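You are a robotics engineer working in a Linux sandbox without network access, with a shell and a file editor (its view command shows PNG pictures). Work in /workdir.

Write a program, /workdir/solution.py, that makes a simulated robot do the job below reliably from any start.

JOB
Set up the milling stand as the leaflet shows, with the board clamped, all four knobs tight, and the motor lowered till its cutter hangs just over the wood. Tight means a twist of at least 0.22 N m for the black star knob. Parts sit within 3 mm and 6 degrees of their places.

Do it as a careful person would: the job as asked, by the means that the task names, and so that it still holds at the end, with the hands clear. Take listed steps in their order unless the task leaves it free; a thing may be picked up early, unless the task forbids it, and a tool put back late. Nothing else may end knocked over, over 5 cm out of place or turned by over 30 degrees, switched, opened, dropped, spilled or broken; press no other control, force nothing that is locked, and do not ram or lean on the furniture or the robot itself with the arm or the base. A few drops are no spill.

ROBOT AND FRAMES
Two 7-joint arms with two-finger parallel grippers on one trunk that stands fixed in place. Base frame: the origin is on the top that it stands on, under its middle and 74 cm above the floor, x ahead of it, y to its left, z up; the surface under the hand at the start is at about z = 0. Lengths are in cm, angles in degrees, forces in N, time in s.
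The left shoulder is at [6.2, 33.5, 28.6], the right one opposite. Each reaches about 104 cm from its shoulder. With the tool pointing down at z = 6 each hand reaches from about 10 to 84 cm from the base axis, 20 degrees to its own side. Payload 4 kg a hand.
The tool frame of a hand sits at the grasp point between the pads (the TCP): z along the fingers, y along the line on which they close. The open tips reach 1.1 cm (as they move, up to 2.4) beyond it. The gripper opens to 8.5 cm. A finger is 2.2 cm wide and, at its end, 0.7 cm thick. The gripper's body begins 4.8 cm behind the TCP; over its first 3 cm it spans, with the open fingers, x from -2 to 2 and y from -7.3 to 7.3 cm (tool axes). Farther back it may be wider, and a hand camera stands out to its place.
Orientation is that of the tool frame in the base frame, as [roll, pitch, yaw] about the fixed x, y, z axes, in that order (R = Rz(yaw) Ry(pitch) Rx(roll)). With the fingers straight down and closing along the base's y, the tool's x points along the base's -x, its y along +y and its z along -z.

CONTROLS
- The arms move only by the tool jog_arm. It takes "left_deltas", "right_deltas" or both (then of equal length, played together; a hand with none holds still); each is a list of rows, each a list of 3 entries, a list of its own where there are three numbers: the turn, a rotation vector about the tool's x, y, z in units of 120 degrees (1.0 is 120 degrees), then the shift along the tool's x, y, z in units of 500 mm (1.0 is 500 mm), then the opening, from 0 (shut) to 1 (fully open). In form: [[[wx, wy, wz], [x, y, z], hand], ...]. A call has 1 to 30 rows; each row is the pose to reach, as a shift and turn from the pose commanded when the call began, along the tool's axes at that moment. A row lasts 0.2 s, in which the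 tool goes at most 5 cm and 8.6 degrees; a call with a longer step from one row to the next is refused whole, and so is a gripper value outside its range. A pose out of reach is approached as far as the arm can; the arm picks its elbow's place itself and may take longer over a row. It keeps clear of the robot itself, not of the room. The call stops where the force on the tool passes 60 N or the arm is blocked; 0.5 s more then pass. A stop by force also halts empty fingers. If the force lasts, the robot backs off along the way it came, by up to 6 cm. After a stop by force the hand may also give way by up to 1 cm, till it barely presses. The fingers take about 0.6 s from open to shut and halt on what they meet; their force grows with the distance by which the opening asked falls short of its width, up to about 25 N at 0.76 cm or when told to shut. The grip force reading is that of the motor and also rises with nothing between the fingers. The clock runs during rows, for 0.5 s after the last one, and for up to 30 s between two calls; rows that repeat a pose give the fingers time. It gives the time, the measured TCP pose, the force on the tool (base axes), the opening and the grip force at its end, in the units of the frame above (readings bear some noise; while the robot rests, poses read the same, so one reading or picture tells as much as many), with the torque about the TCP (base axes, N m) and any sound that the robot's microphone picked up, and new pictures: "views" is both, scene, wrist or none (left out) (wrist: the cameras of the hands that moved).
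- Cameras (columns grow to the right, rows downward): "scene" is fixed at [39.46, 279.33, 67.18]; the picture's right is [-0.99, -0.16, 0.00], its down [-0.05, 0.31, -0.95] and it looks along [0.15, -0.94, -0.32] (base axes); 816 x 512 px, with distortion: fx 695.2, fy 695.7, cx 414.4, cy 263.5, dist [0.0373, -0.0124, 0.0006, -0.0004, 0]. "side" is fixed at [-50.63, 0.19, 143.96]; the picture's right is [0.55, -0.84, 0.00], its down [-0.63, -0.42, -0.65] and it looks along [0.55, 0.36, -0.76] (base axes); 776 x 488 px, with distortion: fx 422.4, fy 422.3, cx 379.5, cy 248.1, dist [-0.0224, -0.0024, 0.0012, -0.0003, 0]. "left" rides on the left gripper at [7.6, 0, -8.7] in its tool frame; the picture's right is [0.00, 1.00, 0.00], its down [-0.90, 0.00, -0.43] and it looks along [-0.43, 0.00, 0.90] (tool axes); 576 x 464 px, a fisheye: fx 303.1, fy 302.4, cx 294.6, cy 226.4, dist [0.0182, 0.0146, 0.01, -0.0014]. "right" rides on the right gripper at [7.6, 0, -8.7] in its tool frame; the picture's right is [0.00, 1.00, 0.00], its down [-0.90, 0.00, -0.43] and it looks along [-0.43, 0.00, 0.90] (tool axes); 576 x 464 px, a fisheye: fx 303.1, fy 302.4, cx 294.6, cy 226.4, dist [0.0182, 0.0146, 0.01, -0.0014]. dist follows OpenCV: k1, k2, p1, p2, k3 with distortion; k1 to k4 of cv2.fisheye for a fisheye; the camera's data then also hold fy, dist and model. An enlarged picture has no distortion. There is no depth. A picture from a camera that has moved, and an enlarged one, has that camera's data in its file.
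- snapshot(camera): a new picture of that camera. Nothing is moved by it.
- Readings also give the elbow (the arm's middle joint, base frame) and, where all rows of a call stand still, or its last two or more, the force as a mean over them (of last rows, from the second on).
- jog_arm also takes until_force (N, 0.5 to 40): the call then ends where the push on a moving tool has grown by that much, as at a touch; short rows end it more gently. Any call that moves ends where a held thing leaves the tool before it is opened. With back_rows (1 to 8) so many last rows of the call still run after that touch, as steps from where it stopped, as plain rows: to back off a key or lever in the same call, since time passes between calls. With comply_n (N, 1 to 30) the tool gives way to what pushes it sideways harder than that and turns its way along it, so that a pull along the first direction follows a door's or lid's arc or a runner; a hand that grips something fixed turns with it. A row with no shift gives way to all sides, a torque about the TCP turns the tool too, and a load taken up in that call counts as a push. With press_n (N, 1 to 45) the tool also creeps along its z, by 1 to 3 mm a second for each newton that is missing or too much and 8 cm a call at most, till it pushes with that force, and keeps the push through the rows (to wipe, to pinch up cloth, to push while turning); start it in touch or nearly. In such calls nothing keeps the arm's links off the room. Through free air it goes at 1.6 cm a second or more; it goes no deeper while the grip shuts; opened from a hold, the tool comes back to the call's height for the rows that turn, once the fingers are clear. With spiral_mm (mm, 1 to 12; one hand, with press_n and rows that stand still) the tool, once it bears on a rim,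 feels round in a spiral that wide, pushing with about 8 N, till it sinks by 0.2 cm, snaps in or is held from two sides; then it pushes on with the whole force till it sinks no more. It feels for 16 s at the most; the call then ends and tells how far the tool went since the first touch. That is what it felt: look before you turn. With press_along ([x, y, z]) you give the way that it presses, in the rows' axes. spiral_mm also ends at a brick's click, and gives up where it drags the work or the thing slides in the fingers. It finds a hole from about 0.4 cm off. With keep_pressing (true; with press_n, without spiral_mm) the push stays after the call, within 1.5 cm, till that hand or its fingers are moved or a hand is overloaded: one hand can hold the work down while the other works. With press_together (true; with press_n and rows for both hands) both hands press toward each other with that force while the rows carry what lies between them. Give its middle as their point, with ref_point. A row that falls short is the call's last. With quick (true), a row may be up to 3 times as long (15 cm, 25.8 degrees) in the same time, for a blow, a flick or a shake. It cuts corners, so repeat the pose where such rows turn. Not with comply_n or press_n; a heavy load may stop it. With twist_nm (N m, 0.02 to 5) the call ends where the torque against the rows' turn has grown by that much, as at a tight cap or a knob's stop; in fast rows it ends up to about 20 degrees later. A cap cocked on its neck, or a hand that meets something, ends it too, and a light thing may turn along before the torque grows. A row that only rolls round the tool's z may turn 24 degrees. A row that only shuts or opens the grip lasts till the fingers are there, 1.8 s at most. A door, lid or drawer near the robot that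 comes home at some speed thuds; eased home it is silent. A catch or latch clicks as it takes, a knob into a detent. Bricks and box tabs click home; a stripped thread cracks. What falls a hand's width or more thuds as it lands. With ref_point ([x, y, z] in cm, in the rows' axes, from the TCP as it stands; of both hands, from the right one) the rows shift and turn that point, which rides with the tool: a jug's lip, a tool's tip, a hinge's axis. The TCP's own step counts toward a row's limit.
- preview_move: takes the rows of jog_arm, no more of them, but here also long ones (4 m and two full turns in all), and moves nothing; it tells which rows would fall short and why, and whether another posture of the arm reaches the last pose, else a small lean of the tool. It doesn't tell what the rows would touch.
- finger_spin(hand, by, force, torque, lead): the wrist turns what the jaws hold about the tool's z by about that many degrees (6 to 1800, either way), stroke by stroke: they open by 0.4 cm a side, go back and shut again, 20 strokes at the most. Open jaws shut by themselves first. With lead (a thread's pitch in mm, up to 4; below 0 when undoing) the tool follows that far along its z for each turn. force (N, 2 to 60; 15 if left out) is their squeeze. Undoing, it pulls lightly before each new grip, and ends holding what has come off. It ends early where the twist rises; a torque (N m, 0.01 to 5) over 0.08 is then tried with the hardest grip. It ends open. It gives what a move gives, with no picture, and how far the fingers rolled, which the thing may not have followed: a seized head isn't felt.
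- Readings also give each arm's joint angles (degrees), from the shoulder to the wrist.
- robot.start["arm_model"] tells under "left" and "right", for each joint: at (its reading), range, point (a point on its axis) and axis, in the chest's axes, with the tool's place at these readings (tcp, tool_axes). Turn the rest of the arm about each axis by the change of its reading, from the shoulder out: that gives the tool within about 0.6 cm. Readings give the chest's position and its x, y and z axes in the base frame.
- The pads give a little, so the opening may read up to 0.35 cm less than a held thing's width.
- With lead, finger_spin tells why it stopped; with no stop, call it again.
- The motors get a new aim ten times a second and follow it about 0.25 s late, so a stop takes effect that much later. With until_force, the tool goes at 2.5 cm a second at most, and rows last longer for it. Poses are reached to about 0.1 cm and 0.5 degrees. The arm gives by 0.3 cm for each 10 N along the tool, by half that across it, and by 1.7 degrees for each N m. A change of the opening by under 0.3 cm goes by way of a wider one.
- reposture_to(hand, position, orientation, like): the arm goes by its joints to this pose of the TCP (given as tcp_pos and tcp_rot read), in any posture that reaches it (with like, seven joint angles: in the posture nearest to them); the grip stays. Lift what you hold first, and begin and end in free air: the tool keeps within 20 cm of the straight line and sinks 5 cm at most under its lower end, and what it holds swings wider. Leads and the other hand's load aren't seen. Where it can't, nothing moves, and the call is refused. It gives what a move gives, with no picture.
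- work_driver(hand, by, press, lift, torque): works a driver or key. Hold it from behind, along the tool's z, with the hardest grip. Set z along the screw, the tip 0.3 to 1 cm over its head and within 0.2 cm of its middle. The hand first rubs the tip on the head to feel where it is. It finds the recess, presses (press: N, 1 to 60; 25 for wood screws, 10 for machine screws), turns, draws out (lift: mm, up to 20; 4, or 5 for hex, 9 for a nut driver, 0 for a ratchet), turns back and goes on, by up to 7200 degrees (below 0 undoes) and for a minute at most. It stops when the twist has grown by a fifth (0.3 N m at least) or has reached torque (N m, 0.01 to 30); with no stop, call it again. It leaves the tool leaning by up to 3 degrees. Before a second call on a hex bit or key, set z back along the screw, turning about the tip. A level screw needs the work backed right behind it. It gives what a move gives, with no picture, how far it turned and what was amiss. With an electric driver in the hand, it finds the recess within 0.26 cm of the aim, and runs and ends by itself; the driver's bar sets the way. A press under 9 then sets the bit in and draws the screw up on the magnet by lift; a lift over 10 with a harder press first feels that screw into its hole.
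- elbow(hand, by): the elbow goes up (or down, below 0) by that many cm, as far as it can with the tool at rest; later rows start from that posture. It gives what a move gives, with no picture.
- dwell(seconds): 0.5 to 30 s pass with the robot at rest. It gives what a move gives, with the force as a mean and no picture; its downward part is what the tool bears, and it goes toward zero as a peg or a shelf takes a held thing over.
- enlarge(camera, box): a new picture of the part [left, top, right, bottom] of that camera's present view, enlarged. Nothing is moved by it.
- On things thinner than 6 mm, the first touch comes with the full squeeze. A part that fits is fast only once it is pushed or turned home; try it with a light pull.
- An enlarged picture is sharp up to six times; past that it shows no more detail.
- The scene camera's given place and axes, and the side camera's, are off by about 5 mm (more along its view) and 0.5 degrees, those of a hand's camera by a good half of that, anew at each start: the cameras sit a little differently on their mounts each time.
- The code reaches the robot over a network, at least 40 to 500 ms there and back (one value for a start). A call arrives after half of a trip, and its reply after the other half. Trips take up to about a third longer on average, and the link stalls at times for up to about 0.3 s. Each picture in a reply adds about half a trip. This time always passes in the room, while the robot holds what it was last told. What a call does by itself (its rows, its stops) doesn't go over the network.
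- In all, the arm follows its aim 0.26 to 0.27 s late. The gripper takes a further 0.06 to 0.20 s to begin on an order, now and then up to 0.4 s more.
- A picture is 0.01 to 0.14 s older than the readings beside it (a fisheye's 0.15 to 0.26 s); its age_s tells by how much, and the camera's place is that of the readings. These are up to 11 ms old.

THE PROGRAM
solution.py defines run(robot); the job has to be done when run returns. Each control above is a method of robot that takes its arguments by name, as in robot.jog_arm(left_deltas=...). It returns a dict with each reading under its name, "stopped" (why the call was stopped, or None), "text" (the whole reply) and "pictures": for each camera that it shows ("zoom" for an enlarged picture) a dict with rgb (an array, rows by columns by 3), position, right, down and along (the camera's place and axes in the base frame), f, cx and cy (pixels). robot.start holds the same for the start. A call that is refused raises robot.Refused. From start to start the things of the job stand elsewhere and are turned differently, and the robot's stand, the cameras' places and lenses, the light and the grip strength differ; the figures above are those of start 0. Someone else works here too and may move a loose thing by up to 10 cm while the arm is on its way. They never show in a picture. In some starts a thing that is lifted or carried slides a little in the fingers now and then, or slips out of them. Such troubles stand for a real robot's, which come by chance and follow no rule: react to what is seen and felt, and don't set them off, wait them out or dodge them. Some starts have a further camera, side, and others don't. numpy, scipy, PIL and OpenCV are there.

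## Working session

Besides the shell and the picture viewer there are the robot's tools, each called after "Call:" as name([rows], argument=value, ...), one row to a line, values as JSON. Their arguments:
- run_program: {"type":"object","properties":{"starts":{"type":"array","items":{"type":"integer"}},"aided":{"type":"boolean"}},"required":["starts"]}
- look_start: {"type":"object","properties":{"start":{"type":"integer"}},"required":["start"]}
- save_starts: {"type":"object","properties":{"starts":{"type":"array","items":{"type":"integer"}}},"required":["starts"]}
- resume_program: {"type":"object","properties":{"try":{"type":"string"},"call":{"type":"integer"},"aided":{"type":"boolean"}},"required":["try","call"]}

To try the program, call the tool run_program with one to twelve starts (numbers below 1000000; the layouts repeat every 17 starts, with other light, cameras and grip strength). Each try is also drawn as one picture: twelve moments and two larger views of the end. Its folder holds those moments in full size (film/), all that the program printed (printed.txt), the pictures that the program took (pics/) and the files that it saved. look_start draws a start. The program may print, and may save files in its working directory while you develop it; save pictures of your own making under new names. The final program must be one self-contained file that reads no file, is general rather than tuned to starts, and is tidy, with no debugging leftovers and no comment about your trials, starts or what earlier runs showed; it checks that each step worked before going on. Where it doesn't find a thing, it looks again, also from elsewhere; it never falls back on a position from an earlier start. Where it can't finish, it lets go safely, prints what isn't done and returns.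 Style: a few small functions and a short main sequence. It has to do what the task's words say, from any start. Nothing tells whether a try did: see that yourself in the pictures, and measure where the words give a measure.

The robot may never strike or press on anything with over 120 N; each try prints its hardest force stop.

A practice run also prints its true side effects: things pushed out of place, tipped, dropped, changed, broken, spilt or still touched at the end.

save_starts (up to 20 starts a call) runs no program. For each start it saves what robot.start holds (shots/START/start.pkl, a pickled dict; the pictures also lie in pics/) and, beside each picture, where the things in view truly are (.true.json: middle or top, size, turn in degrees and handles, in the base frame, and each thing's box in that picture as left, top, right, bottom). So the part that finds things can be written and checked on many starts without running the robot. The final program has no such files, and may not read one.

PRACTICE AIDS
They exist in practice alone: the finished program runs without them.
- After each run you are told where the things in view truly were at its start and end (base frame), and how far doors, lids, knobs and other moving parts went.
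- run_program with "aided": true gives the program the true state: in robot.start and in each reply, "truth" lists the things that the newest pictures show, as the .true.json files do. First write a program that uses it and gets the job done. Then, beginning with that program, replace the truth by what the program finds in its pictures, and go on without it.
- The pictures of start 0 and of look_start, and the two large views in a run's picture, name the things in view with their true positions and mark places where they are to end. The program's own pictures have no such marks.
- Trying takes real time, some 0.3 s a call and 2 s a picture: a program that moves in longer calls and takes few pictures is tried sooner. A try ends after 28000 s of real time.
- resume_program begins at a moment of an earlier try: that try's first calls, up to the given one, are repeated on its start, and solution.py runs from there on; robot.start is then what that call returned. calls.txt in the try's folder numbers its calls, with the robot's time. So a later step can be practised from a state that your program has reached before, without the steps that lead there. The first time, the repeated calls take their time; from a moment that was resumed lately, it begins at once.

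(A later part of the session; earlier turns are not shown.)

```bash
cd /workdir/dev; cat src/1_geometry.py src/2_parts.py src/3_vision.py
```

```text
"""Sets up the milling stand in the leaflet's order, with both arms and their hand cameras.

Lengths are in cm and angles in degrees. A pose is a 4x4 matrix, a solid a cloud of the corners of a convex body.
"""
from collections import namedtuple
from contextlib import suppress
from functools import lru_cache

import cv2
import numpy as np
from numpy.linalg import inv, norm
from scipy import ndimage
from scipy.sparse.csgraph import dijkstra
from scipy.spatial import ConvexHull
from scipy.spatial.transform import Rotation

X, Y, Z = np.eye(3)


class Mishap(Exception):
    """A move did not turn out as planned."""


# ---------------------------------------------------------------- geometry

def pose(shift=(0, 0, 0), turn=(0, 0, 0)):
    """A pose, or a stack of them, from a shift and a rotation vector."""
    shift, turn = np.broadcast_arrays(np.asarray(shift, float), np.asarray(turn, float))
    T = np.zeros(shift.shape[:-1] + (4, 4))
    T[..., :3, :3] = Rotation.from_rotvec(np.radians(turn).reshape(-1, 3)).as_matrix().reshape(T[..., :3, :3].shape)
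    T[..., :3, 3], T[..., 3, 3] = shift, 1
    return T


def shift_and_turn(T):
    return T[..., :3, 3], Rotation.from_matrix(T[..., :3, :3]).as_rotvec(degrees=True)


def lengths(way):
    """How far each of a row of poses is from the first, with two degrees counted as one cm."""
    shifts, turns = shift_and_turn(inv(way[:-1]) @ way[1:])
    return np.r_[0, np.maximum(norm(shifts, axis=1), norm(turns, axis=1) / 2).cumsum()]


def turned(axis, angles):
    return pose(turn=np.multiply.outer(angles, axis))


def raised(T, height):
    return pose(np.multiply.outer(height, Z)) @ T


def product(*stacks):
    """Every way to chain one pose from each stack."""
    result = np.eye(4)
    for stack in stacks:
        result = result.reshape(-1, 1, 4, 4) @ np.reshape(stack, (-1, 4, 4))
    return result.reshape(-1, 4, 4)


def apply(T, points):
    return points @ T[..., :3, :3].swapaxes(-1, -2) + T[..., None, :3, 3]


def lean(T):
    """The angle between a pose's z axis and straight up."""
    return np.degrees(np.arccos(np.clip(T[..., 2, 2], -1, 1)))


def ring(radius, z, x=0, y=0, corners=24):
    a = np.linspace(0, 2 * np.pi, corners, endpoint=False)
    return np.stack([x + radius * np.cos(a), y + radius * np.sin(a), z + 0 * a], 1)


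def lathe(*profile, x=0, y=0):
    return np.vstack([ring(radius, z, x, y) for radius, z in profile])


def rod(radius, low, high, x=0, y=0):
    return lathe((radius, low), (radius, high), x=x, y=y)


def slab(half_outline, low, high):
    """A flat solid that is mirrored in y."""
    return np.array([(x, side * y, z) for x, y in half_outline for side in (1, -1) for z in (low, high)], float)


def box(length, width, low, high, x=0):
    return slab([(x - length / 2, width / 2), (x + length / 2, width / 2)], low, high)


def dots(solids, step):
    """Points that fill the solids, about a step apart."""
    result = list(solids)
    for solid in solids:
        t = np.linspace(0, 1, int(np.ptp(solid, axis=0).max() / step) + 2)[:, None, None, None]
        points = (solid[:, None] * t + solid * (1 - t)).reshape(-1, 3)
        result.append(points[np.unique(np.round(points / step) @ (1, 1e3, 1e6), return_index=True)[1]])
    return np.vstack(result)


def gap(solid, points):
    """How far each point lies outside a solid."""
    faces = np.unique(ConvexHull(solid).equations.round(4), axis=0)
    return (points @ faces[:, :3].T + faces[:, 3]).max(-1)


# ---------------------------------------------------------------- the gripper

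DOWN = turned(X, 180)
PALM = np.vstack([box(1.8, 4, -5.6, -4.8), box(4.2, 4.6, -8.5, -5.6), box(4.2, 8.6, -10, -8.5)])
WRIST = [slab([(3, 1), (7.2, 1.6), (9.9, 1.6)], -11.8, -8.1), box(2.4, 3.2, -12.3, -8.2, x=-4.4),
         box(4.5, 9, -17.5, -13.5, x=5.8), lathe((3.8, -9.8), (4.7, -18), (4.7, -36))[::2]]


def fingertip(opening):
    """How far the tips reach beyond the TCP."""
    return np.sqrt(5.715 ** 2 - (opening / 2 - .6) ** 2) - 3.286


def jaws(opening):
    """The solids of both fingers, their links and the palm, in the tool frame."""
    y, z = opening / 2, fingertip(opening)
    finger = [(y, z), (y + .7, z), (y + 1.3, z - .6), (y + 1.3, z - 3.8), (y, z - 3.8)]
    link = [(y + .3, z - 3.7), (y + 1.3, z - 3.5), (y + 3.1, z - 4.5), (7, -7.6), (7, -10), (.6, -10), (.6, -7.5)]
    return [np.array([(x, side * a, b) for a, b in outline for x in (-half, half)])
            for outline, half in ((finger, 1.1), (link, 2)) for side in (1, -1)] + [PALM]


@lru_cache
def gripper(opening):
    """Points that fill the whole hand, in the tool frame."""
    solids = jaws(opening)
    return np.vstack([dots(solids[:2], .7), dots(solids[2:], 1.1), dots(WRIST, 2.6)])


# ---------------------------------------------------------------- the parts

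Grip = namedtuple('Grip', 'tool width cost')
# Two opposite faces, a width apart along the y of a frame. They span +-half in x and low to high in z.
# The spots are places (x, z) to grip them.
Faces = namedtuple('Faces', 'width half low high spots frame', defaults=[np.eye(4)])


def ends(radius, low, high):
    return Faces(high - low, radius, -radius, radius, [(0, 0), (.6, 0)], pose((low + high) / 2 * Z, 90 * X))


class Kind:
    """A sort of thing: what it looks like, how it can lie, how it can be held and how it goes in.

    marks: outlines of holes and labels.  every: the turn about z after which it looks the same,
    or 0 if it faces the robot.
    flips: it is the same upside down.  rests: leans in which it can lie.  stands: leans in which to put it down.
    faces: where to grip it, the best first.
    lead: how far above its seat it begins to engage.  If it stands in a hole, its origin is at the rim.
    slide: extra room to leave under it, in case it sinks between the pads.
    """

    def __init__(self, name, colours, solids, marks=(), every=360, flips=False, rests=(), stands=(), lead=0, faces=()):
        self.name, self.colours, self.solids, self.marks = name, colours.split(), solids, list(marks)
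        self.every, self.lead, self.faces = every, lead, faces
        corners = np.vstack(solids)
        self.middle, self.size = (corners.min(0) + corners.max(0)) / 2, np.ptp(corners, axis=0).max()
        self.slide = min(self.size / 4, 2.5)
        over = [np.eye(4)] + [pose(2 * self.middle[2] * Z) @ DOWN] * flips
        self.likes = product(turned(Z, np.arange(0, 360, every or 360)), over)
        self.rests, self.stands = ([raised(T, -apply(T, corners)[:, 2].min()) for T in turned(X, np.array(leans))]
                                   for leans in (rests, stands))
        self.rests.insert(0, np.eye(4))

    @lru_cache
    def points(self):
        return dots(self.solids, 1)

    @lru_cache
    def grips(self):
        """All firm grips in which nothing but the pads touches the part, as tool poses in the part's frame."""
        found = []
        for number, (width, half, low, high, spots, frame) in enumerate(self.faces):
            face = np.stack(np.meshgrid(np.linspace(-half, half, 60), 0, np.linspace(low, high, 25)), -1).reshape(-1, 3)
            tools = product(pose([(x, 0, z) for x, z in spots]), turned(Y, np.arange(0, 360, 15)), DOWN,
                            turned(Z, np.array([0, 180])), raised(np.eye(4), np.array([-.4, -.15, 0, .3, .7, 1.2, 2])))
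            on_pad = (abs(apply(inv(tools), face) + 1.85 * Z) < (1.1, 1, 1.85)).all(-1)
            areas = on_pad.mean(1) * 2 * half * (high - low)
            tools = frame @ tools @ pose(-fingertip(width) * Z)
            body = apply(inv(tools), self.points())
            room = np.min([gap(solid, body).min(1) for solid in jaws(width)[2:] + WRIST], 0)
            off_middle = norm(np.cross(self.middle - tools[:, :3, 3], tools[:, :3, 2]), axis=1)
            costs = 2 / np.clip(areas, .1, 2.5) + off_middle / 3 + 3 * number
            found += [Grip(tools[i], width, costs[i]) for i in np.flatnonzero((areas > .55) & (room > .4))]
        return found


STAR = np.linspace(0, 2 * np.pi, 48, endpoint=False)
KNOB_HEAD = np.vstack([ring(scale * (1.865 + .145 * np.cos(6 * STAR)), z, corners=48)
                       for scale, z in ((1, 1.39), (1, 2.17), (.91, 2.45))])
PEG_HOLES = [(x, y) for y in (-5, 5) for x in (3.7, -3.7)]
HEEL_HOLES = [(0, -15.8), (0, 15.8)]
STUDS = [(0, -12.2), (0, 12.2)]
COLUMNS = [(-9.19, 7.71), (9.19, -7.71)]
ALONG_BOARD = [(x, .7) for x in np.arange(-7.5, 8, 2.5)]
LABEL = np.array([(-8.85, -1.22, 2), (-3, -1.22, 2), (-3, 1.22, 2), (-8.85, 1.22, 2)])

PLATE = Kind('base plate', 'grey',
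             [box(22, 38, 0, 2)] + [rod(.4, 2, 8.1, *at) for at in STUDS]
             + [rod(radius, 2, top, *at) for at in COLUMNS for radius, top in ((.8, 11.2), (.4, 12.7))],
             marks=[ring(.71, 2, *at) for at in PEG_HOLES + HEEL_HOLES], every=180)
BOLTS = [(x, y) for x in (-9.5, 9.5) for y in (-17.5, 17.5)]
FITTINGS = Kind('columns, studs and bolts', 'black grey', PLATE.solids[1:] + [rod(.7, 2, 2.4, *at) for at in BOLTS])
EASEL = np.array([(x, y, z) for x, z in ((0, 0), (13.1, 28.1), (18.5, 0)) for y in (-21, 21)])
LEAFLET = Kind('leaflet', 'grey', [EASEL], every=0)
RACK = Kind('rack', 'pale', [box(13.6, 8.6, 0, 2.4)], every=180)
BLOCK = Kind('motor block', 'pale', [box(8, 8, 0, 6.8)], every=90)
PEG = Kind('stop peg', 'orange dark',
           [lathe((.9, 0), (.9, 2.36), (.68, 2.7)), lathe((.6, 0), (.6, -1.2), (.45, -1.4))],
           every=15, rests=(90, 180, 0), stands=(90,), lead=1.4,
           faces=[Faces(1.8, .35, 0, 2.4, [(0, 1.2), (0, 1.9)]), ends(.5, -1.4, 2.7)])
POST = Kind('heel post', 'black grey pale',
            [rod(1, 0, 3.8), lathe((.4, 3.8), (.4, 4.6), (.2, 4.8)), lathe((.6, 0), (.6, -1.2), (.45, -1.4))],
            every=15, rests=(90, 0), stands=(90,), lead=1.4,
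            faces=[Faces(2, .35, 0, 3.8, [(0, 1.9), (0, 2.9)]), ends(.5, -1.4, 4.8)])
PALE = Kind('packing board', 'pale', [box(22, 5.5, 0, 1.8)], every=180, flips=True, rests=(90,), stands=(0,), lead=2.7,
            faces=[Faces(5.5, 10, 0, 1.8, ALONG_BOARD)])
DARK = Kind('hardwood board', 'dark', [slab([(2.75, 10.3), (-2.75, 11)], 0, 2)[:, [1, 0, 2]]], marks=[LABEL],
            rests=(90, 180), stands=(0,), lead=.9, faces=[Faces(5.5, 10, 0, 2, ALONG_BOARD)])
STRAP = Kind('strap clamp', 'blue', [slab([(-3, .8), (-1.65, 1.3), (4.75, 1.3), (5, 1.05)], 0, 1.2)],
             flips=True, rests=(90,), stands=(0,), lead=2.3,
             faces=[Faces(2.6, 4, 0, 1.2, [(1.2, .6)]), Faces(2.6, 4, 0, 1.2, [(-1, .6), (3.4, .6)]),
                    Faces(8, .8, 0, 1.2, [(0, .6)], pose(X, 90 * Z))])
KNOB = Kind('star knob', 'black grey', [KNOB_HEAD, rod(.95, 0, 1.39)], marks=[ring(.72, 0)[::-1]],
            every=60, rests=(58, 90, 180), stands=(0, 75), lead=.4,
            faces=[Faces(3.45, 1.1, 1.39, 2.2, [(0, 1.8), (0, 1.35)]),
                   Faces(4, .45, 1.39, 2.2, [(0, 1.8), (0, 1.35), (0, 1), (0, .65)], turned(Z, 90))])
SLEEVE = Kind('depth sleeve', 'red dark', [rod(1.4, 0, 7.8)], every=15, flips=True, rests=(90,), stands=(0, 90),
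              lead=10.7, faces=[Faces(2.8, .35, 0, 7.8, [(0, 4.5), (0, 6.3)]), ends(1.2, 0, 7.8)])
BRIDGE = Kind('motor bridge', 'grey', [slab([(-13.8, 1.3), (-13.4, 1.7), (13.4, 1.7), (13.8, 1.3)], 0, 1.6),
                                       slab([(-4.83, 1.7), (-2.88, 2.9), (2.88, 2.9), (4.83, 1.7)], 0, 1.6)],
              every=180, flips=True, rests=(90,), stands=(0,), lead=2.9,
              faces=[Faces(5.8, 2.8, 0, 1.6, [(0, .6)])])
MOTOR = Kind('milling motor', 'grey black red dark orange',
             [lathe((2.5, 0), (2.6, 9.7), (2.3, 10.05), (.3, 10.3)), lathe((2.1, 0), (2.1, -1.5), (1.5, -2.2)),
              rod(.85, -3.5, -2.2), rod(.3, -5.2, -3.5)],
             every=15, rests=(90, 180), stands=(90,), lead=5.2,
             faces=[Faces(5.2, .35, 0, 10, [(0, 4), (0, 6), (0, 8)])])
TABLE = Kind('table', 'table', [box(76, 123, -1, 0)])
ARM_BASE = Kind('arm base', 'grey black', [rod(4.8, 0, 70)])
SHELF = Kind('shelf', '', [box(18, 190, 0, 90)])
UNSEEN = Kind('what is not yet seen', '', [box(30, 190, 0, 31, x=62), box(80, 190, 0, 17, x=40)])
TRUNK = Kind('trunk', 'grey black', [rod(4.9, 0, 6), box(16, 7, 0, 12, x=-2), rod(4, 0, 60, x=-3)])


def seats(kind, places, z, headings=(0, 0, 0, 0)):
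    return [(kind, pose((x, y, z), heading * Z)) for (x, y), heading in zip(places, headings)]


# The leaflet's steps, with the seats in the plate's frame. A knob's seat is where its thread takes hold.
STEPS = (seats(PEG, PEG_HOLES, 2) + seats(PALE, [(0, 0)], 2, [-90]) + seats(DARK, [(0, 0)], 3.8, [-90])
         + seats(POST, HEEL_HOLES, 2) + seats(STRAP, STUDS, 5.8, [-90, 90]) + seats(KNOB, STUDS, 7.75)
         + seats(SLEEVE, COLUMNS, 2) + seats(BRIDGE, [(0, 0)], 9.8, [-40]) + seats(KNOB, COLUMNS, 12.18)
         + seats(MOTOR, [(0, 0)], 11.4))


class Thing:
    """One thing on the bench. Its pose is None while it is lost or in a hand."""

    def __init__(self, kind, T=None, fixed=False):
        self.kind, self.pose, self.fixed = kind, T, fixed

    def middle(self):
        return apply(self.pose, self.kind.middle[None])[0]

    def solids(self):
        return [apply(self.pose, solid) for solid in self.kind.solids]


CELL, CORNER, CELLS = .2, np.array([-20, -100]), (550, 1000)


def cells(points):
    return tuple(np.clip((points[..., i] - CORNER[i]) / CELL + .5, 0, CELLS[i] - 1).astype(int) for i in (0, 1))


@lru_cache(1000)
def footprint(corners):
    """The cells under a solid, given as bytes, and its height over them."""
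    solid = np.frombuffer(corners).reshape(-1, 3)
    area = tuple(slice(index.min(), index.max() + 1) for index in cells(solid))
    faces = np.unique(ConvexHull(solid).equations.round(4), axis=0) + (0, 0, 1e-5, 0)
    z = -((np.dstack(np.mgrid[area]) * CELL + CORNER) @ faces[:, :2].T + faces[:, 3]) / faces[:, 2]
    top, bottom = z[..., faces[:, 2] > 0].min(-1), z[..., faces[:, 2] < 0].max(-1)
    return area, top * (top > bottom)


class Relief:
    """The height of the given things over each cell of the bench."""

    def __init__(self, things):
        self.map = np.zeros(CELLS, np.float32)
        for area, top in (footprint(solid.tobytes()) for thing in things for solid in thing.solids()):
            self.map[area] = np.maximum(self.map[area], top)
        self.grown = {0: self.map}

    def under(self, points, margin=0):
        """The greatest height within a margin of each point."""
        if margin not in self.grown:
            side = 2 * round(margin / CELL) + 1
            self.grown[margin] = cv2.dilate(self.map, cv2.getStructuringElement(cv2.MORPH_ELLIPSE, (side, side)))
        return self.grown[margin][cells(points)]

    def clearance(self, points, margin):
        return (points[..., 2] - self.under(points, margin)).min(-1)

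    def in_sight(self, points, eye):
        rays = (eye - points) / norm(eye - points, axis=-1, keepdims=True)
        return self.clearance(points[..., None, :] + np.arange(.3, 12, .7)[:, None] * rays[..., None, :], 0) > -.3
< truncated lines 317-335 >
...OURS['table']


def camera_pose(picture):
    axes = np.stack([picture[axis] for axis in ('right', 'down', 'along')], 1)
    return pose(picture['position'], Rotation.from_matrix(axes).as_rotvec(degrees=True))


def sample(image, pixels):
    return cv2.remap(image, pixels.astype(np.float32), None, cv2.INTER_LINEAR, borderValue=[np.nan] * 4)


class View:
    """An enlarged picture from a hand's camera, with its pixels sorted by colour."""

    def __init__(self, hand, picture):
        self.hand, self.jaws = hand, [apply(hand.at, solid) for solid in jaws(hand.opening)]
        self.focal, self.centre = picture['f'], np.array([picture['cx'], picture['cy']]) - .5
        self.eye = hand.at @ hand.eye
        self.gaze = inv(self.eye) @ camera_pose(picture)
        self.rgb = cv2.GaussianBlur(picture['rgb'].astype(np.float32), (0, 0), .8)
        nearest = norm((chroma(self.rgb) - hand.tint)[..., None, :] - list(COLOURS.values()), axis=-1).argmin(-1)
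        self.colours = {name: nearest == number for number, name in enumerate(COLOURS)}
        light, table = self.rgb.max(2), self.colours['table']
        dim = .7 * (np.median(light[table]) if table.mean() > .1 else 95)
        self.colours['grey'] |= self.colours['paper']
        black = self.colours['grey'] & (light < dim) | (light < .38 * dim)
        self.colours = {name: where & ~black for name, where in self.colours.items()} | dict(black=black)

    def camera(self):
        return self.eye @ self.hand.mount @ self.gaze

    def project(self, points):
        """The pixels of points that are given in the camera's frame."""
        return np.clip(self.centre + self.focal * points[..., :2] / np.maximum(points[..., 2:], .3), -1e5, 1e5)

    def pixels(self, points):
        return self.project(apply(inv(self.camera()), points))

    def cover(self, solids, margin):
        """The pixels that the solids cover when they are swollen by a margin."""
        mask = np.zeros(self.rgb.shape[:2], np.uint8)
        for solid in (apply(inv(self.camera()), solid) for solid in solids):
            front, behind = solid[solid[:, 2] > 1], solid[solid[:, 2] <= 1, None]
            cuts = behind + (front - behind) * (1 - behind[..., 2:]) / (front - behind)[..., 2:]
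            if len(front):
                hull = cv2.convexHull(self.project(np.vstack([front, *cuts])).astype(np.int32))
                cv2.fillConvexPoly(mask, hull, 1)
                cv2.polylines(mask, [hull], True, 1, int(2 + 2 * margin * self.focal / norm(solid.mean(0))))
        return mask > 0

    def evidence(self, kind, known, spot=np.inf):
        """The picture with a fourth layer: 1 for the kind's colour, 0 where a known thing explains that, else -1.

        A hole at the given spot counts as filled.
        """
        def cover_of(things, margin=.3):
            return self.cover([solid for thing in things for solid in thing.solids()], margin)

        image = np.dstack([self.rgb, self.colours['black'] - np.float32(1)])
        marks = [apply(thing.pose, mark) for thing in known for mark in thing.kind.marks]
        marks = self.cover([mark for mark in marks if norm(mark.mean(0) - spot) > 1], .3)
        table, plate, boards = (cover_of(thing for thing in known if thing.kind in kinds)
                                for kinds in ([TABLE], [PLATE], [PALE, DARK, STRAP]))
        for colour in kind.colours:
            alike = [thing for thing in known if colour in thing.kind.colours[:2] and thing.kind is not PLATE]
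            taken = marks | cover_of(alike)
            if colour == 'grey':
                taken |= plate & ~ndimage.binary_erosion(boards, iterations=10)
            image[self.colours[colour], 3] = (table & ~taken)[self.colours[colour]]
        image[self.cover(self.jaws, .12)] = np.nan
        return image


def outline(view, kind, T):
    """Points on a kind's silhouette and marks, their outward normals in the picture, and which are on marks."""
    flats = [view.project(apply(T, solid)) for solid in kind.solids]
    loops = [solid[cv2.convexHull(flat.astype(np.float32), returnPoints=False)[:, 0]]
             for solid, flat in zip(kind.solids, flats)]
    loops += [mark for mark in kind.marks if (T[:3, 2] @ T[:3, 3] < 0) == (mark[0, 2] > 0)]
    sides = []
    for loop in loops:
        loop = np.vstack([loop, loop[:1]])
        flat = view.project(apply(T, loop))
        lengths = norm(np.diff(flat, axis=0), axis=1) + 1e-9
        normals = np.diff(flat, axis=0)[:, ::-1] * (1, -1) / lengths[:, None]
        sides.append((loop, lengths, normals, (flat[1:] * normals).sum(1)))
    step, rows = max(sum(side[1].sum() for side in sides) / 130, 1.5), []
    for number, (loop, lengths, normals, _) in enumerate(sides):
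        at = np.interp(np.arange(step / 2, lengths.sum(), step), np.r_[0, lengths.cumsum()], np.arange(len(loop)))
        i, part = at.astype(int), (at % 1)[:, None]
        points = loop[i] * (1 - part) + loop[i + 1] * part
        flat, is_mark = view.project(apply(T, points)), np.full(len(i), number >= len(flats))
        free = [(flat @ side[2].T - side[3]).max(1) > 1 for n, side in enumerate(sides[:len(flats)]) if n != number]
        rows.append(np.c_[points, normals[i], is_mark][is_mark | np.all(free, 0)])
    rows = np.vstack(rows)
    return rows[:, :3], rows[:, 3:5], rows[:, 5] > 0


def edges(view, image, kind, T, reach, relief):
    """Looks across the outline for the kind's edge, as far as reach.

    Returns a row (point, normal, pixel of the edge, pixels to a unit of error) for each edge that is found,
    and for each visible point how well the colours beside it agree, how well they could, and how crisp it is.
    """
    camera = view.camera()
    points, normals, is_mark = outline(view, kind, inv(camera) @ T)
    seen, places = apply(inv(camera) @ T, points), apply(T, points)
    if len(points) == 0 or seen[:, 2].min() < 1:
        return np.zeros((0, 8)), np.zeros((0, 3))
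    pixels, step = view.project(seen), np.maximum(reach * view.focal / seen[:, 2:] / 9, .7)
    strip = sample(image, pixels[:, None] + (np.arange(-13, 14) * step)[..., None] * normals[:, None])
    visible = np.isfinite(strip[:, 13, 3]) & relief.in_sight(places, camera[:3, 3])
    contrast = np.nan_to_num(norm(strip[:, 2:, :3] - strip[:, :-2, :3], axis=2))
    means = ndimage.uniform_filter1d(np.nan_to_num(strip[..., 3]), 3, axis=1)
    inner, outer, offsets = means[:, 1:20], means[:, 7:26], np.arange(-9, 10)
    response = np.sqrt(contrast[:, 3:22]) * (inner - outer + .5 * (inner > -.5)) * np.exp(-offsets ** 2 / 120)
    best, rows = response.argmax(1), np.arange(len(points))
    before, peak, after = (contrast[rows, best + shift] for shift in (2, 3, 4))
    offset = offsets[best] + np.clip((after - before) / np.maximum(4 * peak - 2 * before - 2 * after, 1e-3), -1, 1)
    found = np.c_[points, normals, pixels + offset[:, None] * step * normals, step]
    inside, outside = (abs(np.nan_to_num(strip[:, side, 3])).mean(1) for side in (slice(9, 12), slice(15, 18)))
    agreement, telling = (inner - outer)[:, 9] / 2, (inside + outside) / 2
    weight, crisp = np.maximum(inside, outer[:, 9]), contrast[:, 10:15].max(1) / (strip[:, 13, :3].mean(1) + 8)
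    votes = np.c_[weight * np.where(is_mark, 3 * agreement - telling, agreement), weight * telling,
                  np.clip(10 * crisp - .6, 0, 1)]
    return found[visible & (response.max(1) > 1.8)], votes[visible]


def fit(kind, images, relief, place, spread, reaches):
    """The numbers, of about the given spread, for which place(numbers, view) lays the outline on the edges."""
    x, spread = np.zeros(len(spread)), np.array(spread, float)
    for reach in reaches:
        found = {view: edges(view, image, kind, place(x * spread, view), reach, relief)[0]
                 for view, image in images.items()}

        def misfit(numbers):
            errors = [(view.pixels(apply(place(numbers * spread, view), rows[:, :3])) - rows[:, 5:7])
                      * rows[:, 3:5] / rows[:, 7:] for view, rows in found.items()]
            return np.vstack([np.zeros((0, 2)), *errors]).sum(1)

        errors, change = misfit(x), np.zeros(len(x))
        slopes = np.stack([(misfit(x + nudge) - errors) * 100 if free else 0 * errors
                           for nudge, free in zip(np.eye(len(x)) / 100, spread)], 1)
        for width in (8, 4, 2, 1):
            weighted = slopes.T / (1 + ((errors + slopes @ change) / width) ** 2) / 6
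            change = -np.linalg.solve(weighted @ slopes + np.eye(len(x)), weighted @ errors + x)
        x = x + change
    return x * spread


def nudged(kind, T, steps):
    """A thing's pose after a shift and a turn about its middle."""
    pivot = pose(apply(T, kind.middle[None])[..., 0, :])
    return pivot @ pose(steps[..., :3], steps[..., 3:]) @ inv(pivot) @ T


def judge(kind, T, images, relief, proof=.5):
    """How well a pose agrees with the edges.

    The score is about 1 for a perfect match; proof scales how much of the outline has to agree for that.
    Shown is 1 or more if enough of the outline is in sight to tell whether the thing is there.
    """
    reach = max(.5, kind.size / 22)
    votes = np.vstack([edges(view, image, kind, T, reach, relief)[1] for view, image in images.items()])
    agreeing, telling, crisp, needed = *votes.sum(0), min(40, 8 * kind.size)
    score = agreeing / max(telling, len(votes) / 4, proof * needed)
    return Match(score, len(votes) / needed, crisp / max(len(votes), 1), T)


def align(kind, T, images, relief, spread, reaches, proof=1):
    """Shifts and turns a pose onto the edges, and judges it there."""
    steps = fit(kind, images, relief, lambda x, _: nudged(kind, T, x), spread, reaches)
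    return judge(kind, nudged(kind, T, steps), images, relief, proof)


def hunches(kind, rest, images, relief):
    """The spots where the pictures show most of a kind's colour, as (strength, x and y)."""
    floor = np.dstack(np.mgrid[-5:70:.6, -90:90:.6])
    floor = np.dstack([floor, relief.under(floor)])
    top = min(apply(rest, kind.solids[0])[:, 2].max(), 10)
    votes = np.array([sample(image, view.pixels(floor + height * Z))[..., 3]
                      for view, image in images.items() for height in (top, top / 2)])
    distances = np.repeat([norm(floor - view.camera()[:3, 3], axis=2) for view in images], 2, 0)
    weights = np.isfinite(votes) * (30 / distances) ** 4
    votes = np.clip(np.nansum(votes * weights, 0) / (weights.sum(0) + .1), 0, 1)
    scale = min(np.median(np.ptp(apply(rest, kind.solids[0]), axis=0)[:2]) / 1.8, 13)
    blobs = -ndimage.gaussian_laplace(votes, scale) * scale ** 2
    peaks = (blobs == ndimage.maximum_filter(blobs, 5)) & (blobs > .04)
    return list(zip(blobs[peaks], floor[peaks, :2]))


def best_views(images, point, relief, count):
    """Those of the images that show a point largest, and the most of its surroundings."""
    def scale(view):
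        around, eye = point + ring(1.5, 0, corners=6), view.eye[:3, 3]
        shown = np.isfinite(sample(images[view], view.pixels(around)[None])).mean()
        return shown ** 2 * (.2 + relief.in_sight(around, eye).mean()) * view.focal / norm(eye - point)

    return {view: images[view] for view in sorted(images, key=scale, reverse=True)[:count]}


def confirm(kind, T, images, relief):
    """How well the images show a thing at T, give or take a little. A part has to be crisp, too."""
    images = best_views(images, apply(T, kind.middle[None])[0], relief, 3)
    match = align(kind, T, images, relief, (1, 1, 0, 0, 0, 8), (1.2, .8, .5, .3, .2), proof=.5)
    return match._replace(score=match.score + 2 * (match.crisp - .88)) if kind.faces else match


def guesses(kind, starts, images, spread):
    """The few poses round the starts, each pointing another way, that best cover the kind's colour in all pictures."""
    random, poses, axis = np.random.default_rng(0), np.array(starts), 2 if 0 < kind.every < 90 else 0
    points = random.choice(kind.points(), 50) * .95 + kind.middle * .05
    for scale, count in ((1, 12), (.4, 10), (.15, 6), (.06, 3)):
        steps = random.normal(size=(1500, 6)) * spread * scale
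        poses = np.vstack([poses, nudged(kind, np.resize(poses, (1500, 4, 4)), steps)])
        cover = [sample(image[..., 3], view.pixels(apply(poses, points))) for view, image in images.items()]
        poses, kept = poses[np.argsort(-np.nansum(cover, (0, 2)))], []
        while len(poses) and len(kept) < count:
            kept.append(poses[0])
            poses = poses[poses[:, :3, axis] @ poses[0, :3, axis] < .9]
        poses = np.array(kept)
    return poses


def matches(kind, T, images, relief, tumbled):
    """Fits of a thing that rests about as at T. On uneven ground one that has tumbled may lean from that."""
    images = best_views(images, apply(T, kind.middle[None])[0], relief, 3 + int(kind.size / 6))
    reaches, wide = np.geomspace(max(kind.size / 8, 1), .3, 5), kind.size / 3
    level = guesses(kind, [T], images, (wide, wide, 0, 0, 0, 120 * (kind.every > 0)))
    for guess in level:
        yield align(kind, guess, images, relief, (wide, wide, 0, 0, 0, 20), reaches)
    for guess in [level[0], *guesses(kind, [T, *level], images, (wide / 2,) * 3 + (25,) * 3)] if tumbled else ():
        match = align(kind, guess, images, relief, (wide, wide, 2, 20, 20, 20), reaches)
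        uneven = np.ptp(relief.under(apply(match.pose, kind.points()), .4)) > .3
        yield match._replace(score=match.score - (.07 if uneven else .25))


def merit(kind, match, relief):
    """The score of a match for a part: it has to be crisp, well in sight and not sunk into something."""
    points = apply(match.pose, kind.points())
    sunk = np.mean(points[:, 2] < relief.under(points) - .4) > .45
    return 0 if sunk else match.score * match.crisp ** 3 * min(1, match.shown / 4) ** .5


def search(kind, views, known, hints=()):
    """The best match for a thing of a kind that is none of the known things.

    It is upright, unless there are hints of poses near which it may have fallen.
    """
    relief, images = Relief(known), {view: view.evidence(kind, known) for view in views}
    rests, found = kind.rests if hints else kind.rests[:1], [Match(0, 0, 0, None)]
    rows = sorted((row for rest in rests for row in hunches(kind, rest, images, relief)), key=lambda row: -row[0])
    spots = [spot for i, (_, spot) in enumerate(rows) if all(norm(spot - other) > 1 for _, other in rows[:i])][:5]
    groups = [[pose(np.r_[spot - apply(rest, kind.middle[None])[0, :2], relief.under(spot)]) @ rest for rest in rests]
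              for spot in spots]
    for group in groups + [hints]:
        found += [match._replace(score=merit(kind, match, relief)) if kind.faces else match
                  for T in group for match in matches(kind, T, images, relief, bool(hints))]
        if max(match.score for match in found) > .75:
            break
    return max(found, key=lambda match: match.score)
```

```bash
cd /workdir/dev; cat src/4_hand.py src/5_bench.py
```

```text
# ---------------------------------------------------------------- the arms

UPPER_ARM, FOREARM, HAND_LENGTH, REACH = 42.08, 31.43, 31, 71.85
JOINT_LOW, JOINT_HIGH = np.array([(-150, -115, -1, 24, -90, -110, -162), (150, 115, 1, 143, 90, 110, 162)])
OPEN, SLACK, HOVER, HEADROOM = 8.5, .9, 8, 1.5
PARKED = np.array([75, 0, 0, 95, 0, 85, 0])


class Hand:
    """One arm with its gripper and camera.

    at: where the tool is.  aim: where it was last told to be.
    eye: the given place of its camera on the tool.  mount: how far the camera is from there.
    plate: where this arm finds the base plate.
    part: what it holds.  origin: where that was taken.  hold: its pose in the tool frame.
    """

    def __init__(self, robot, name, side):
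        self.robot, self.name, self.side = robot, name, side
        self.shoulder, self.signs = np.array([6, 33 * side, 28.6]), np.array([-side, 1, side, 1, side, 1, side])
        self.part = self.hold = self.origin = None
        self.width, self.asked, self.parked = 0, OPEN, False
        self.read(robot.start)
        self.aim, self.lens = self.at, robot.start['pictures'][name]
        self.eye, self.mount = inv(self.at) @ camera_pose(self.lens), np.eye(4)
        self.tint, self.plate = light_tint(self.lens['rgb']), None

    def joints(self, T):
        """The joint angles, elbow up, that put the tool at T."""
        x, y, z = np.moveaxis(T[..., :3, 3] - HAND_LENGTH * T[..., :3, 2] - self.shoulder, -1, 0)
        cosine = (x * x + y * y + z * z - UPPER_ARM ** 2 - FOREARM ** 2) / (2 * UPPER_ARM * FOREARM)
        elbow = np.arccos(np.clip(cosine, -1, 1))
        lift = np.arctan2(np.hypot(x, y), z) - np.arctan2(FOREARM * np.sin(elbow), UPPER_ARM + FOREARM * np.cos(elbow))
        swing, lift, elbow = np.degrees([np.arctan2(y, x), lift, elbow])
        R = turned(Y, -lift - elbow) @ turned(Z, -swing) @ T @ turned(Z, 180)
        twist = np.degrees(np.arctan(R[..., 1, 2] / (R[..., 0, 2] + 1e-9)))
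        R = turned(Z, -twist) @ R
        bend, roll = np.degrees([np.arctan2(R[..., 0, 2], R[..., 2, 2]), np.arctan2(R[..., 1, 0], R[..., 1, 1])])
        return np.stack([swing, lift, 0 * lift, elbow, twist, bend, roll], -1)

    def tool_at(self, joints):
        T = pose(self.shoulder)
        for axis, length, angle in zip((Z, Y, Z, Y, Z, Y, Z), (0, UPPER_ARM, 0, FOREARM, 0, HAND_LENGTH, 0), joints.T):
            T = T @ turned(axis, angle) @ pose(length * Z)
        return T @ turned(Z, 180)

    def strain(self, T):
        """How awkward a tool pose is for this arm; infinite if it cannot take it."""
        q, wrist = self.joints(T), T[..., :2, 3] - HAND_LENGTH * T[..., :2, 2]
        tool_room, wrist_room = norm([T[..., :2, 3], wrist] - self.shoulder[:2] * (1, -1), axis=-1)
        to_other_arm = np.minimum(tool_room + 4, wrist_room)
        cost = (q[..., 1] / 65) ** 6 + ((q[..., 3] - 90) / 55) ** 4 + (q[..., 4] / 70) ** 2 + (q[..., 6] / 160) ** 2
        cost = cost + 12 * (to_other_arm < 17)
        return np.where(((q > JOINT_LOW) & (q < JOINT_HIGH)).all(-1) & (to_other_arm > 13), cost, np.inf)

    def within_reach(self, T):
        """T, drawn in toward the shoulder if it is too far."""
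        wrist = T[..., :3, 3] - HAND_LENGTH * T[..., :3, 2] - self.shoulder
        share = np.sqrt(np.maximum(REACH ** 2 - wrist[..., 2:] ** 2, 1)) / norm(wrist[..., :2], axis=-1, keepdims=True)
        return pose(wrist * (1, 1, 0) * np.minimum(share - 1, 0)) @ T

    def clearance(self, way, relief):
        """How far the hand and its load are above the things near them, at each pose."""
        points = apply(way, gripper(round(self.opening)))
        if self.part:
            points = np.hstack([points, apply(raised(way, -self.part.kind.slide) @ self.hold, self.part.kind.points())])
        return relief.clearance(points, 1.2)

    def read(self, reply):
        turn = Rotation.from_euler('xyz', reply[self.name + '_tcp_rot'], degrees=True).as_rotvec(degrees=True)
        self.at, self.opening = pose(reply[self.name + '_tcp_pos'], turn), reply[self.name + '_opening']
        self.posture = self.signs * reply[self.name + '_joint angles']
        if self.part and self.opening < self.width - .7:
            name, self.part, self.aim = self.part.kind.name, None, self.at
            raise Mishap(f'the {name} slipped out of the fingers')

    def jog(self, shifts, turns, **options):
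        rows = [[list(turn / 120), list(shift / 50), self.asked / OPEN] for shift, turn in zip(shifts, turns)]
        reply = self.robot.jog_arm(**{self.name + '_deltas': rows}, views='none', **options)
        self.read(reply)
        return bool(reply['stopped'])

    def move(self, T=None, opening=None, rest=0, **options):
        """Goes in a straight line; tells whether something stopped the tool on its way."""
        T, self.asked = self.aim if T is None else T, self.asked if opening is None else min(opening, OPEN)
        shift, turn = shift_and_turn(inv(self.aim) @ T)
        count = int(max(norm(shift) / 3, norm(turn) / 6)) + 1
        parts = np.minimum(np.arange(1, count + rest + 1) / count, 1)[:, None]
        stopped = self.jog(parts * shift, parts * turn, **options)
        if stopped and 'until_force' in options:
            part = np.clip((inv(self.aim) @ self.at)[:3, 3] @ shift / (shift @ shift), 0, 1)
            self.aim = self.aim @ pose(shift * part, turn * part)
        else:
            stopped |= norm((T - self.at)[:3, 3]) > 1
            self.aim = self.at if stopped or 'press_n' in options else T
        return stopped

    def go(self, T):
        if not np.allclose(T, self.aim) and self.move(T):
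            raise Mishap('the arm was stopped')

    def reposture(self, joints):
        """Goes to a posture by the joints. Tells whether the arm agreed to."""
        T = self.tool_at(joints)
        try:
            reply = self.robot.reposture_to(
                hand=self.name, position=list(T[:3, 3]), like=list(joints * self.signs),
                orientation=list(Rotation.from_matrix(T[:3, :3]).as_euler('xyz', degrees=True)))
        except self.robot.Refused:
            return False
        self.read(reply)
        self.aim = self.at if reply['stopped'] else T
        if reply['stopped']:
            raise Mishap('the arm was stopped')
        return True

    def swing(self, T, relief):
        """Rises just enough to clear everything, and goes by the joints to a pose over T. Tells whether it could."""
        for height in np.arange(min(self.aim[2, 3], T[2, 3]), 45):
            start, end = (self.within_reach(raised(P, max(height - P[2, 3], 0))) for P in (self.aim, T))
            postures = np.linspace(self.posture + self.joints(start) - self.joints(self.at), self.joints(end), 49)
            bearable = abs(postures[:, 5]).max() < max(115, abs(self.posture[5]) + 1)
            if bearable and self.clearance(self.tool_at(postures), relief).min() > HEADROOM:
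                break
        else:
            return False
        self.go(start)
        # The arm keeps to the arc of its joints only over a short swing.
        legs = np.array_split(postures, 1 + np.ptp(postures[:, :6], axis=0).max() // 70)
        return all(self.reposture(leg[-1]) for leg in legs)

    def skim(self, T, relief):
        """Goes to a pose over T as low as the things allow, by a way between the joints' arc and the straight line.

        Tells whether it could.
        """
        arc, ways = self.tool_at(np.linspace(self.joints(self.aim), self.joints(T), 200)), []
        for share in (0, .5, 1, -.5, 1.5):
            way = pose((np.linspace(self.aim, T, 200) - arc)[:, :3, 3] * (share, share, 1)) @ arc
            lift, along = np.maximum(HEADROOM - self.clearance(way, relief), 0), lengths(way)
            way = self.within_reach(raised(way, (lift - abs(along - along[:, None])).max(1)))
            joints = self.joints(way)
            if self.clearance(way, relief).min() > HEADROOM / 2 and abs(joints[:, 5]).max() < 117:
                effort = abs(np.diff(joints, axis=0)).sum() / 60 + np.isinf(self.strain(way)).sum()
                ways.append((way[:, 2, 3].mean() + effort, way))
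        if ways:
            self.glide(min(ways, key=lambda row: row[0])[1])
        return bool(ways)

    def glide(self, way):
        """Goes straight to the first of a row of poses, and on through the others."""
        self.go(way[0])
        rows = way[np.r_[np.unique(lengths(way) // 2.5, return_index=True)[1][1:], -1]]
        for some in np.array_split(rows, len(rows) // 20 + 1):
            stopped = self.jog(*shift_and_turn(inv(self.aim) @ some)) or norm((some[-1] - self.at)[:3, 3]) > 1
            self.aim = self.at if stopped else some[-1]
            if stopped:
                raise Mishap('the arm was stopped')

    def travel(self, T, relief):
        """Goes to T over all that is in the way. A load is carried low, unless the wrist has to bend the other way."""
        self.parked, low = False, self.part and self.posture[5] * self.joints(T)[5] > 100
        if not any(go_over(T, relief) for go_over in ((self.skim, self.swing) if low else (self.swing, self.skim))):
            raise Mishap('there is no free way')
        self.go(T)

    def park(self, relief):
        if not self.parked:
            self.travel(self.tool_at(PARKED * (self.side, 1, 1, 1, 1, 1, 1)), relief)
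            self.parked = True

    def let_go(self):
        """Eases the fingers, rises clear and opens fully."""
        self.part = None
        self.move(opening=self.opening + SLACK, rest=3)
        self.move(self.within_reach(raised(self.aim, HOVER)))
        self.move(opening=OPEN, rest=2)

    def look(self, zoom=1, spot=None):
        """A view straight ahead of the camera, or one that is zoomed in on a spot."""
        size = np.array(self.lens['rgb'].shape[1::-1])
        ray, half = apply(inv(self.at @ self.eye), spot[None])[0] if zoom > 1 else Z, size.min() / 2 // zoom
        middle = np.clip(size / 2 + self.lens['f'] * 2 * ray[:2] / (norm(ray) + ray[2]), half, size - half)
        box = np.r_[middle - half, middle + half].astype(int).tolist()
        return View(self, self.robot.enlarge(camera=self.name, box=box)['pictures']['zoom'])


# ---------------------------------------------------------------- knowing the bench

# Where to look from: a spot in the plate's frame and the turn of the wrist.
LOOKOUTS = [((x, side * y, 0), side * heading) for side in (1, -1)
            for x, y, heading in ((12, 36, 0), (-8, 36, 0), (6, 38, 140))]
MORE_LOOKOUTS = [((x, side * y, 0), side * heading) for side in (1, -1)
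                 for x, y, heading in ((0, 10, 0), (-14, 18, 90), (-12, 44, -90), (20, 46, -90), (-22, 8, -90))]


class Bench:
    """The two hands and all that is known of the things in front of them."""

    def __init__(self, robot):
        self.hands, self.troubles = [Hand(robot, 'left', 1), Hand(robot, 'right', -1)], (Mishap, robot.Refused)
        self.table, self.plate, self.fittings = (Thing(kind, None, True) for kind in (TABLE, PLATE, FITTINGS))
        self.table.pose = pose(30 * X)
        self.unseen, self.last_spot, self.seat, self.tried = Thing(UNSEEN, np.eye(4), True), None, None, []
        self.things = [self.table, self.plate, self.fittings, self.unseen]
        self.things += [Thing(TRUNK, np.eye(4), True), Thing(SHELF, pose(80 * X), True)]
        self.things += [Thing(ARM_BASE, pose(hand.shoulder * (1, 1, 0)), True) for hand in self.hands]
        self.things += [Thing(kind) for kind in (LEAFLET, PALE, DARK, RACK, BLOCK, BRIDGE, MOTOR)]
        self.things += [Thing(kind) for kind in [STRAP, SLEEVE] * 2 + [PEG, KNOB] * 4 + [POST] * 2]

    def put_plate(self, T):
        self.table.pose = self.plate.pose = self.fittings.pose = T

    def known(self, but=None):
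        return [thing for thing in self.things if thing.pose is not None and thing is not but]

    def visible(self, but=None):
        return [thing for thing in self.known(but) if thing.kind.colours]

    def loose(self):
        return [thing for thing in self.known() if not thing.fixed]

    def missing(self):
        return [thing for thing in self.things if thing.pose is None]

    def bring(self, hand, T):
        """Takes a hand to T, with the other one out of its way."""
        relief = Relief(self.known())
        self.hands[hand is self.hands[0]].park(relief)
        hand.travel(T, relief)

    def view_of(self, spot, heading, height=27, hands=None, back=-3, zoom=1):
        """Looks down at a spot, with the wrist turned by about heading and the tool set back from it."""
        relief, hands = Relief(self.known()), hands or self.hands
        aside = np.vstack([np.zeros(3), ring(5, 0, corners=8), ring(10, 0, corners=8), ring(16, 5, corners=8), 8 * Z])
        tools = product(pose(np.r_[spot[:2], height] + aside), turned(Z, np.arange(0, 360, 20)), pose(back * X), DOWN)
        costs = np.repeat(norm(aside, axis=1), 18) / 2
        costs[relief.clearance(apply(tools, gripper(OPEN)), 1.2) < 2.5] = np.inf
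        if zoom > 1:
            costs += 12 * ~relief.in_sight(spot, (tools @ hands[0].eye)[:, :3, 3])
        costs = np.array([costs + hand.strain(tools) + ((hand.joints(tools)[:, 6] - heading) / 25) ** 2
                          + 2 * hand.parked for hand in hands])
        if np.isinf(costs.min()):
            raise Mishap('a place cannot be seen')
        which, best = np.unravel_index(costs.argmin(), costs.shape)
        self.bring(hands[which], tools[best])
        return hands[which].look(zoom, spot)

    def views_of(self, lookouts, **how):
        """The views from those of the lookouts that a hand can get to."""
        views = []
        for lookout in lookouts:
            with suppress(*self.troubles):
                views.append(self.view_of(*lookout, **how))
        return views

    def lookouts(self, rows):
        return [(apply(self.plate.pose, np.array([spot]))[0], heading) for spot, heading in rows]


def find_plate(bench, views):
    """Looks for a grey rectangle of the plate's size with bare table round it."""
    poses = product(pose(np.mgrid[12:56:2, -44:45:2, :1].reshape(3, -1).T), turned(Z, np.arange(-90, 90, 10)))
    spokes = ring(1, 0) / abs(ring(1, 0)).max(1, keepdims=True)
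    for y in (5, 25, -20, None):
        images = {view: view.evidence(PLATE, bench.visible()) for view in views}
        inner, outer = (np.hstack([sample(image[..., 3], view.pixels(apply(poses, spokes * half + Z)))
                                   for view, image in images.items()]) for half in ((9, 17, 0), (13.5, 21.5, 0)))
        T = poses[np.nansum(inner - outer, 1).argmax()]
        match = max((align(PLATE, T, {view: image}, Relief([]), (5, 5, 0, 0, 0, 10), np.geomspace(4, .3, 7))
                     for view, image in images.items()), key=lambda match: match.score * match.shown)
        if match.score > .45:
            return bench.put_plate(match.pose)
        if y is not None:
            views += bench.views_of([((30, y), 0, 30)])
    raise Mishap('the base plate is not to be seen')


def calibrate(bench, hand):
    """Finds how a hand's camera sits on its mount, and where this hand sees the plate."""
    views = bench.views_of([(bench.plate.middle(), *how) for how in ((-85, 29), (0, 20), (85, 24))], hands=[hand])
    images = {view: view.evidence(PLATE, [bench.table]) for view in views}

    def plate(x):
        return bench.plate.pose @ pose((x[0], x[1], 0), x[2] * Z)

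    def as_seen(x, view):
        return view.eye @ inv(pose(x[3:6], x[6:])) @ inv(view.eye) @ plate(x)

    x = fit(PLATE, images, Relief([]), as_seen, (3, 3, 5, 1, 1, 1, 1.5, 1.5, 1.5), np.geomspace(2.5, .3, 8))
    hand.mount, hand.plate = pose(x[3:6], x[6:]), plate(x)
    bench.put_plate(hand.plate)
    return views


def check(bench, thing, views):
    known = bench.visible(thing)
    images = {view: view.evidence(thing.kind, known, thing.pose[:3, 3]) for view in views}
    return confirm(thing.kind, thing.pose, images, Relief(known))


def review(bench, things, views, target=None):
    """Updates the places of the things that the views show, and forgets what is gone. The target has to be seen."""
    for thing in things:
        match = check(bench, thing, views)
        if match.score > .45 and (match.shown >= 1 or thing is target):
            thing.pose = match.pose
        elif match.score < .3 and match.shown >= 1 or thing is target:
            thing.pose = None


def locate(bench, kind, views):
    """The pose of an upright thing, or None."""
    match = search(kind, views, bench.visible())
    return match.pose if match.score > .35 else None


def relocate(bench, kind, views):
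    """The pose of a thing that may have tumbled, once it has been looked at closely from three sides; or None."""
    hints, spots = [bench.seat, pose(np.r_[bench.last_spot[:2], Relief(bench.known()).under(bench.last_spot)])], []
    while (match := search(kind, views, bench.visible(), hints)).score > .3 and len(spots) < 3:
        spot = Thing(kind, match.pose).middle()
        if any(norm(spot - other) < 1 + kind.size / 4 for other in spots):
            return match.pose if match.score > .45 else None
        spots.append(spot)
        views += bench.views_of([(spot, heading, spot[2] + 7 + kind.size / 2) for heading in (110, 0, -110)],
                                back=4, zoom=np.clip(12 / kind.size, 1, 2))
    return None


def take_stock(bench, views, lookouts, tumbled):
    """Looks from one lookout after another until the places of all things are known."""
    for lookout in lookouts + [None]:
        review(bench, bench.loose(), views)
        for thing in bench.missing():
            thing.pose = (relocate if tumbled and thing.kind.faces else locate)(bench, thing.kind, views)
        if not bench.missing():
            return
        views += bench.views_of([lookout] if lookout else [])
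    raise Mishap(f'the {bench.missing()[0].kind.name} is not to be seen')


def survey(bench):
    views = [hand.look() for hand in bench.hands]
    find_plate(bench, views)
    for hand, lookouts in zip(bench.hands[::-1], (LOOKOUTS[3:], LOOKOUTS[:3])):
        views += calibrate(bench, hand) + bench.views_of(bench.lookouts(lookouts))
    take_stock(bench, views, bench.lookouts(MORE_LOOKOUTS), False)
    bench.things.remove(bench.unseen)


def find_again(bench):
    """Looks for what is missing, first round the spot where it was lost."""
    spot = bench.last_spot
    lookouts = sorted(bench.lookouts(LOOKOUTS + MORE_LOOKOUTS), key=lambda lookout: norm(lookout[0] - spot))
    views = bench.views_of([(spot, heading, 22) for heading in (-60, 60)])
    take_stock(bench, views or [hand.look() for hand in bench.hands], lookouts, True)
```

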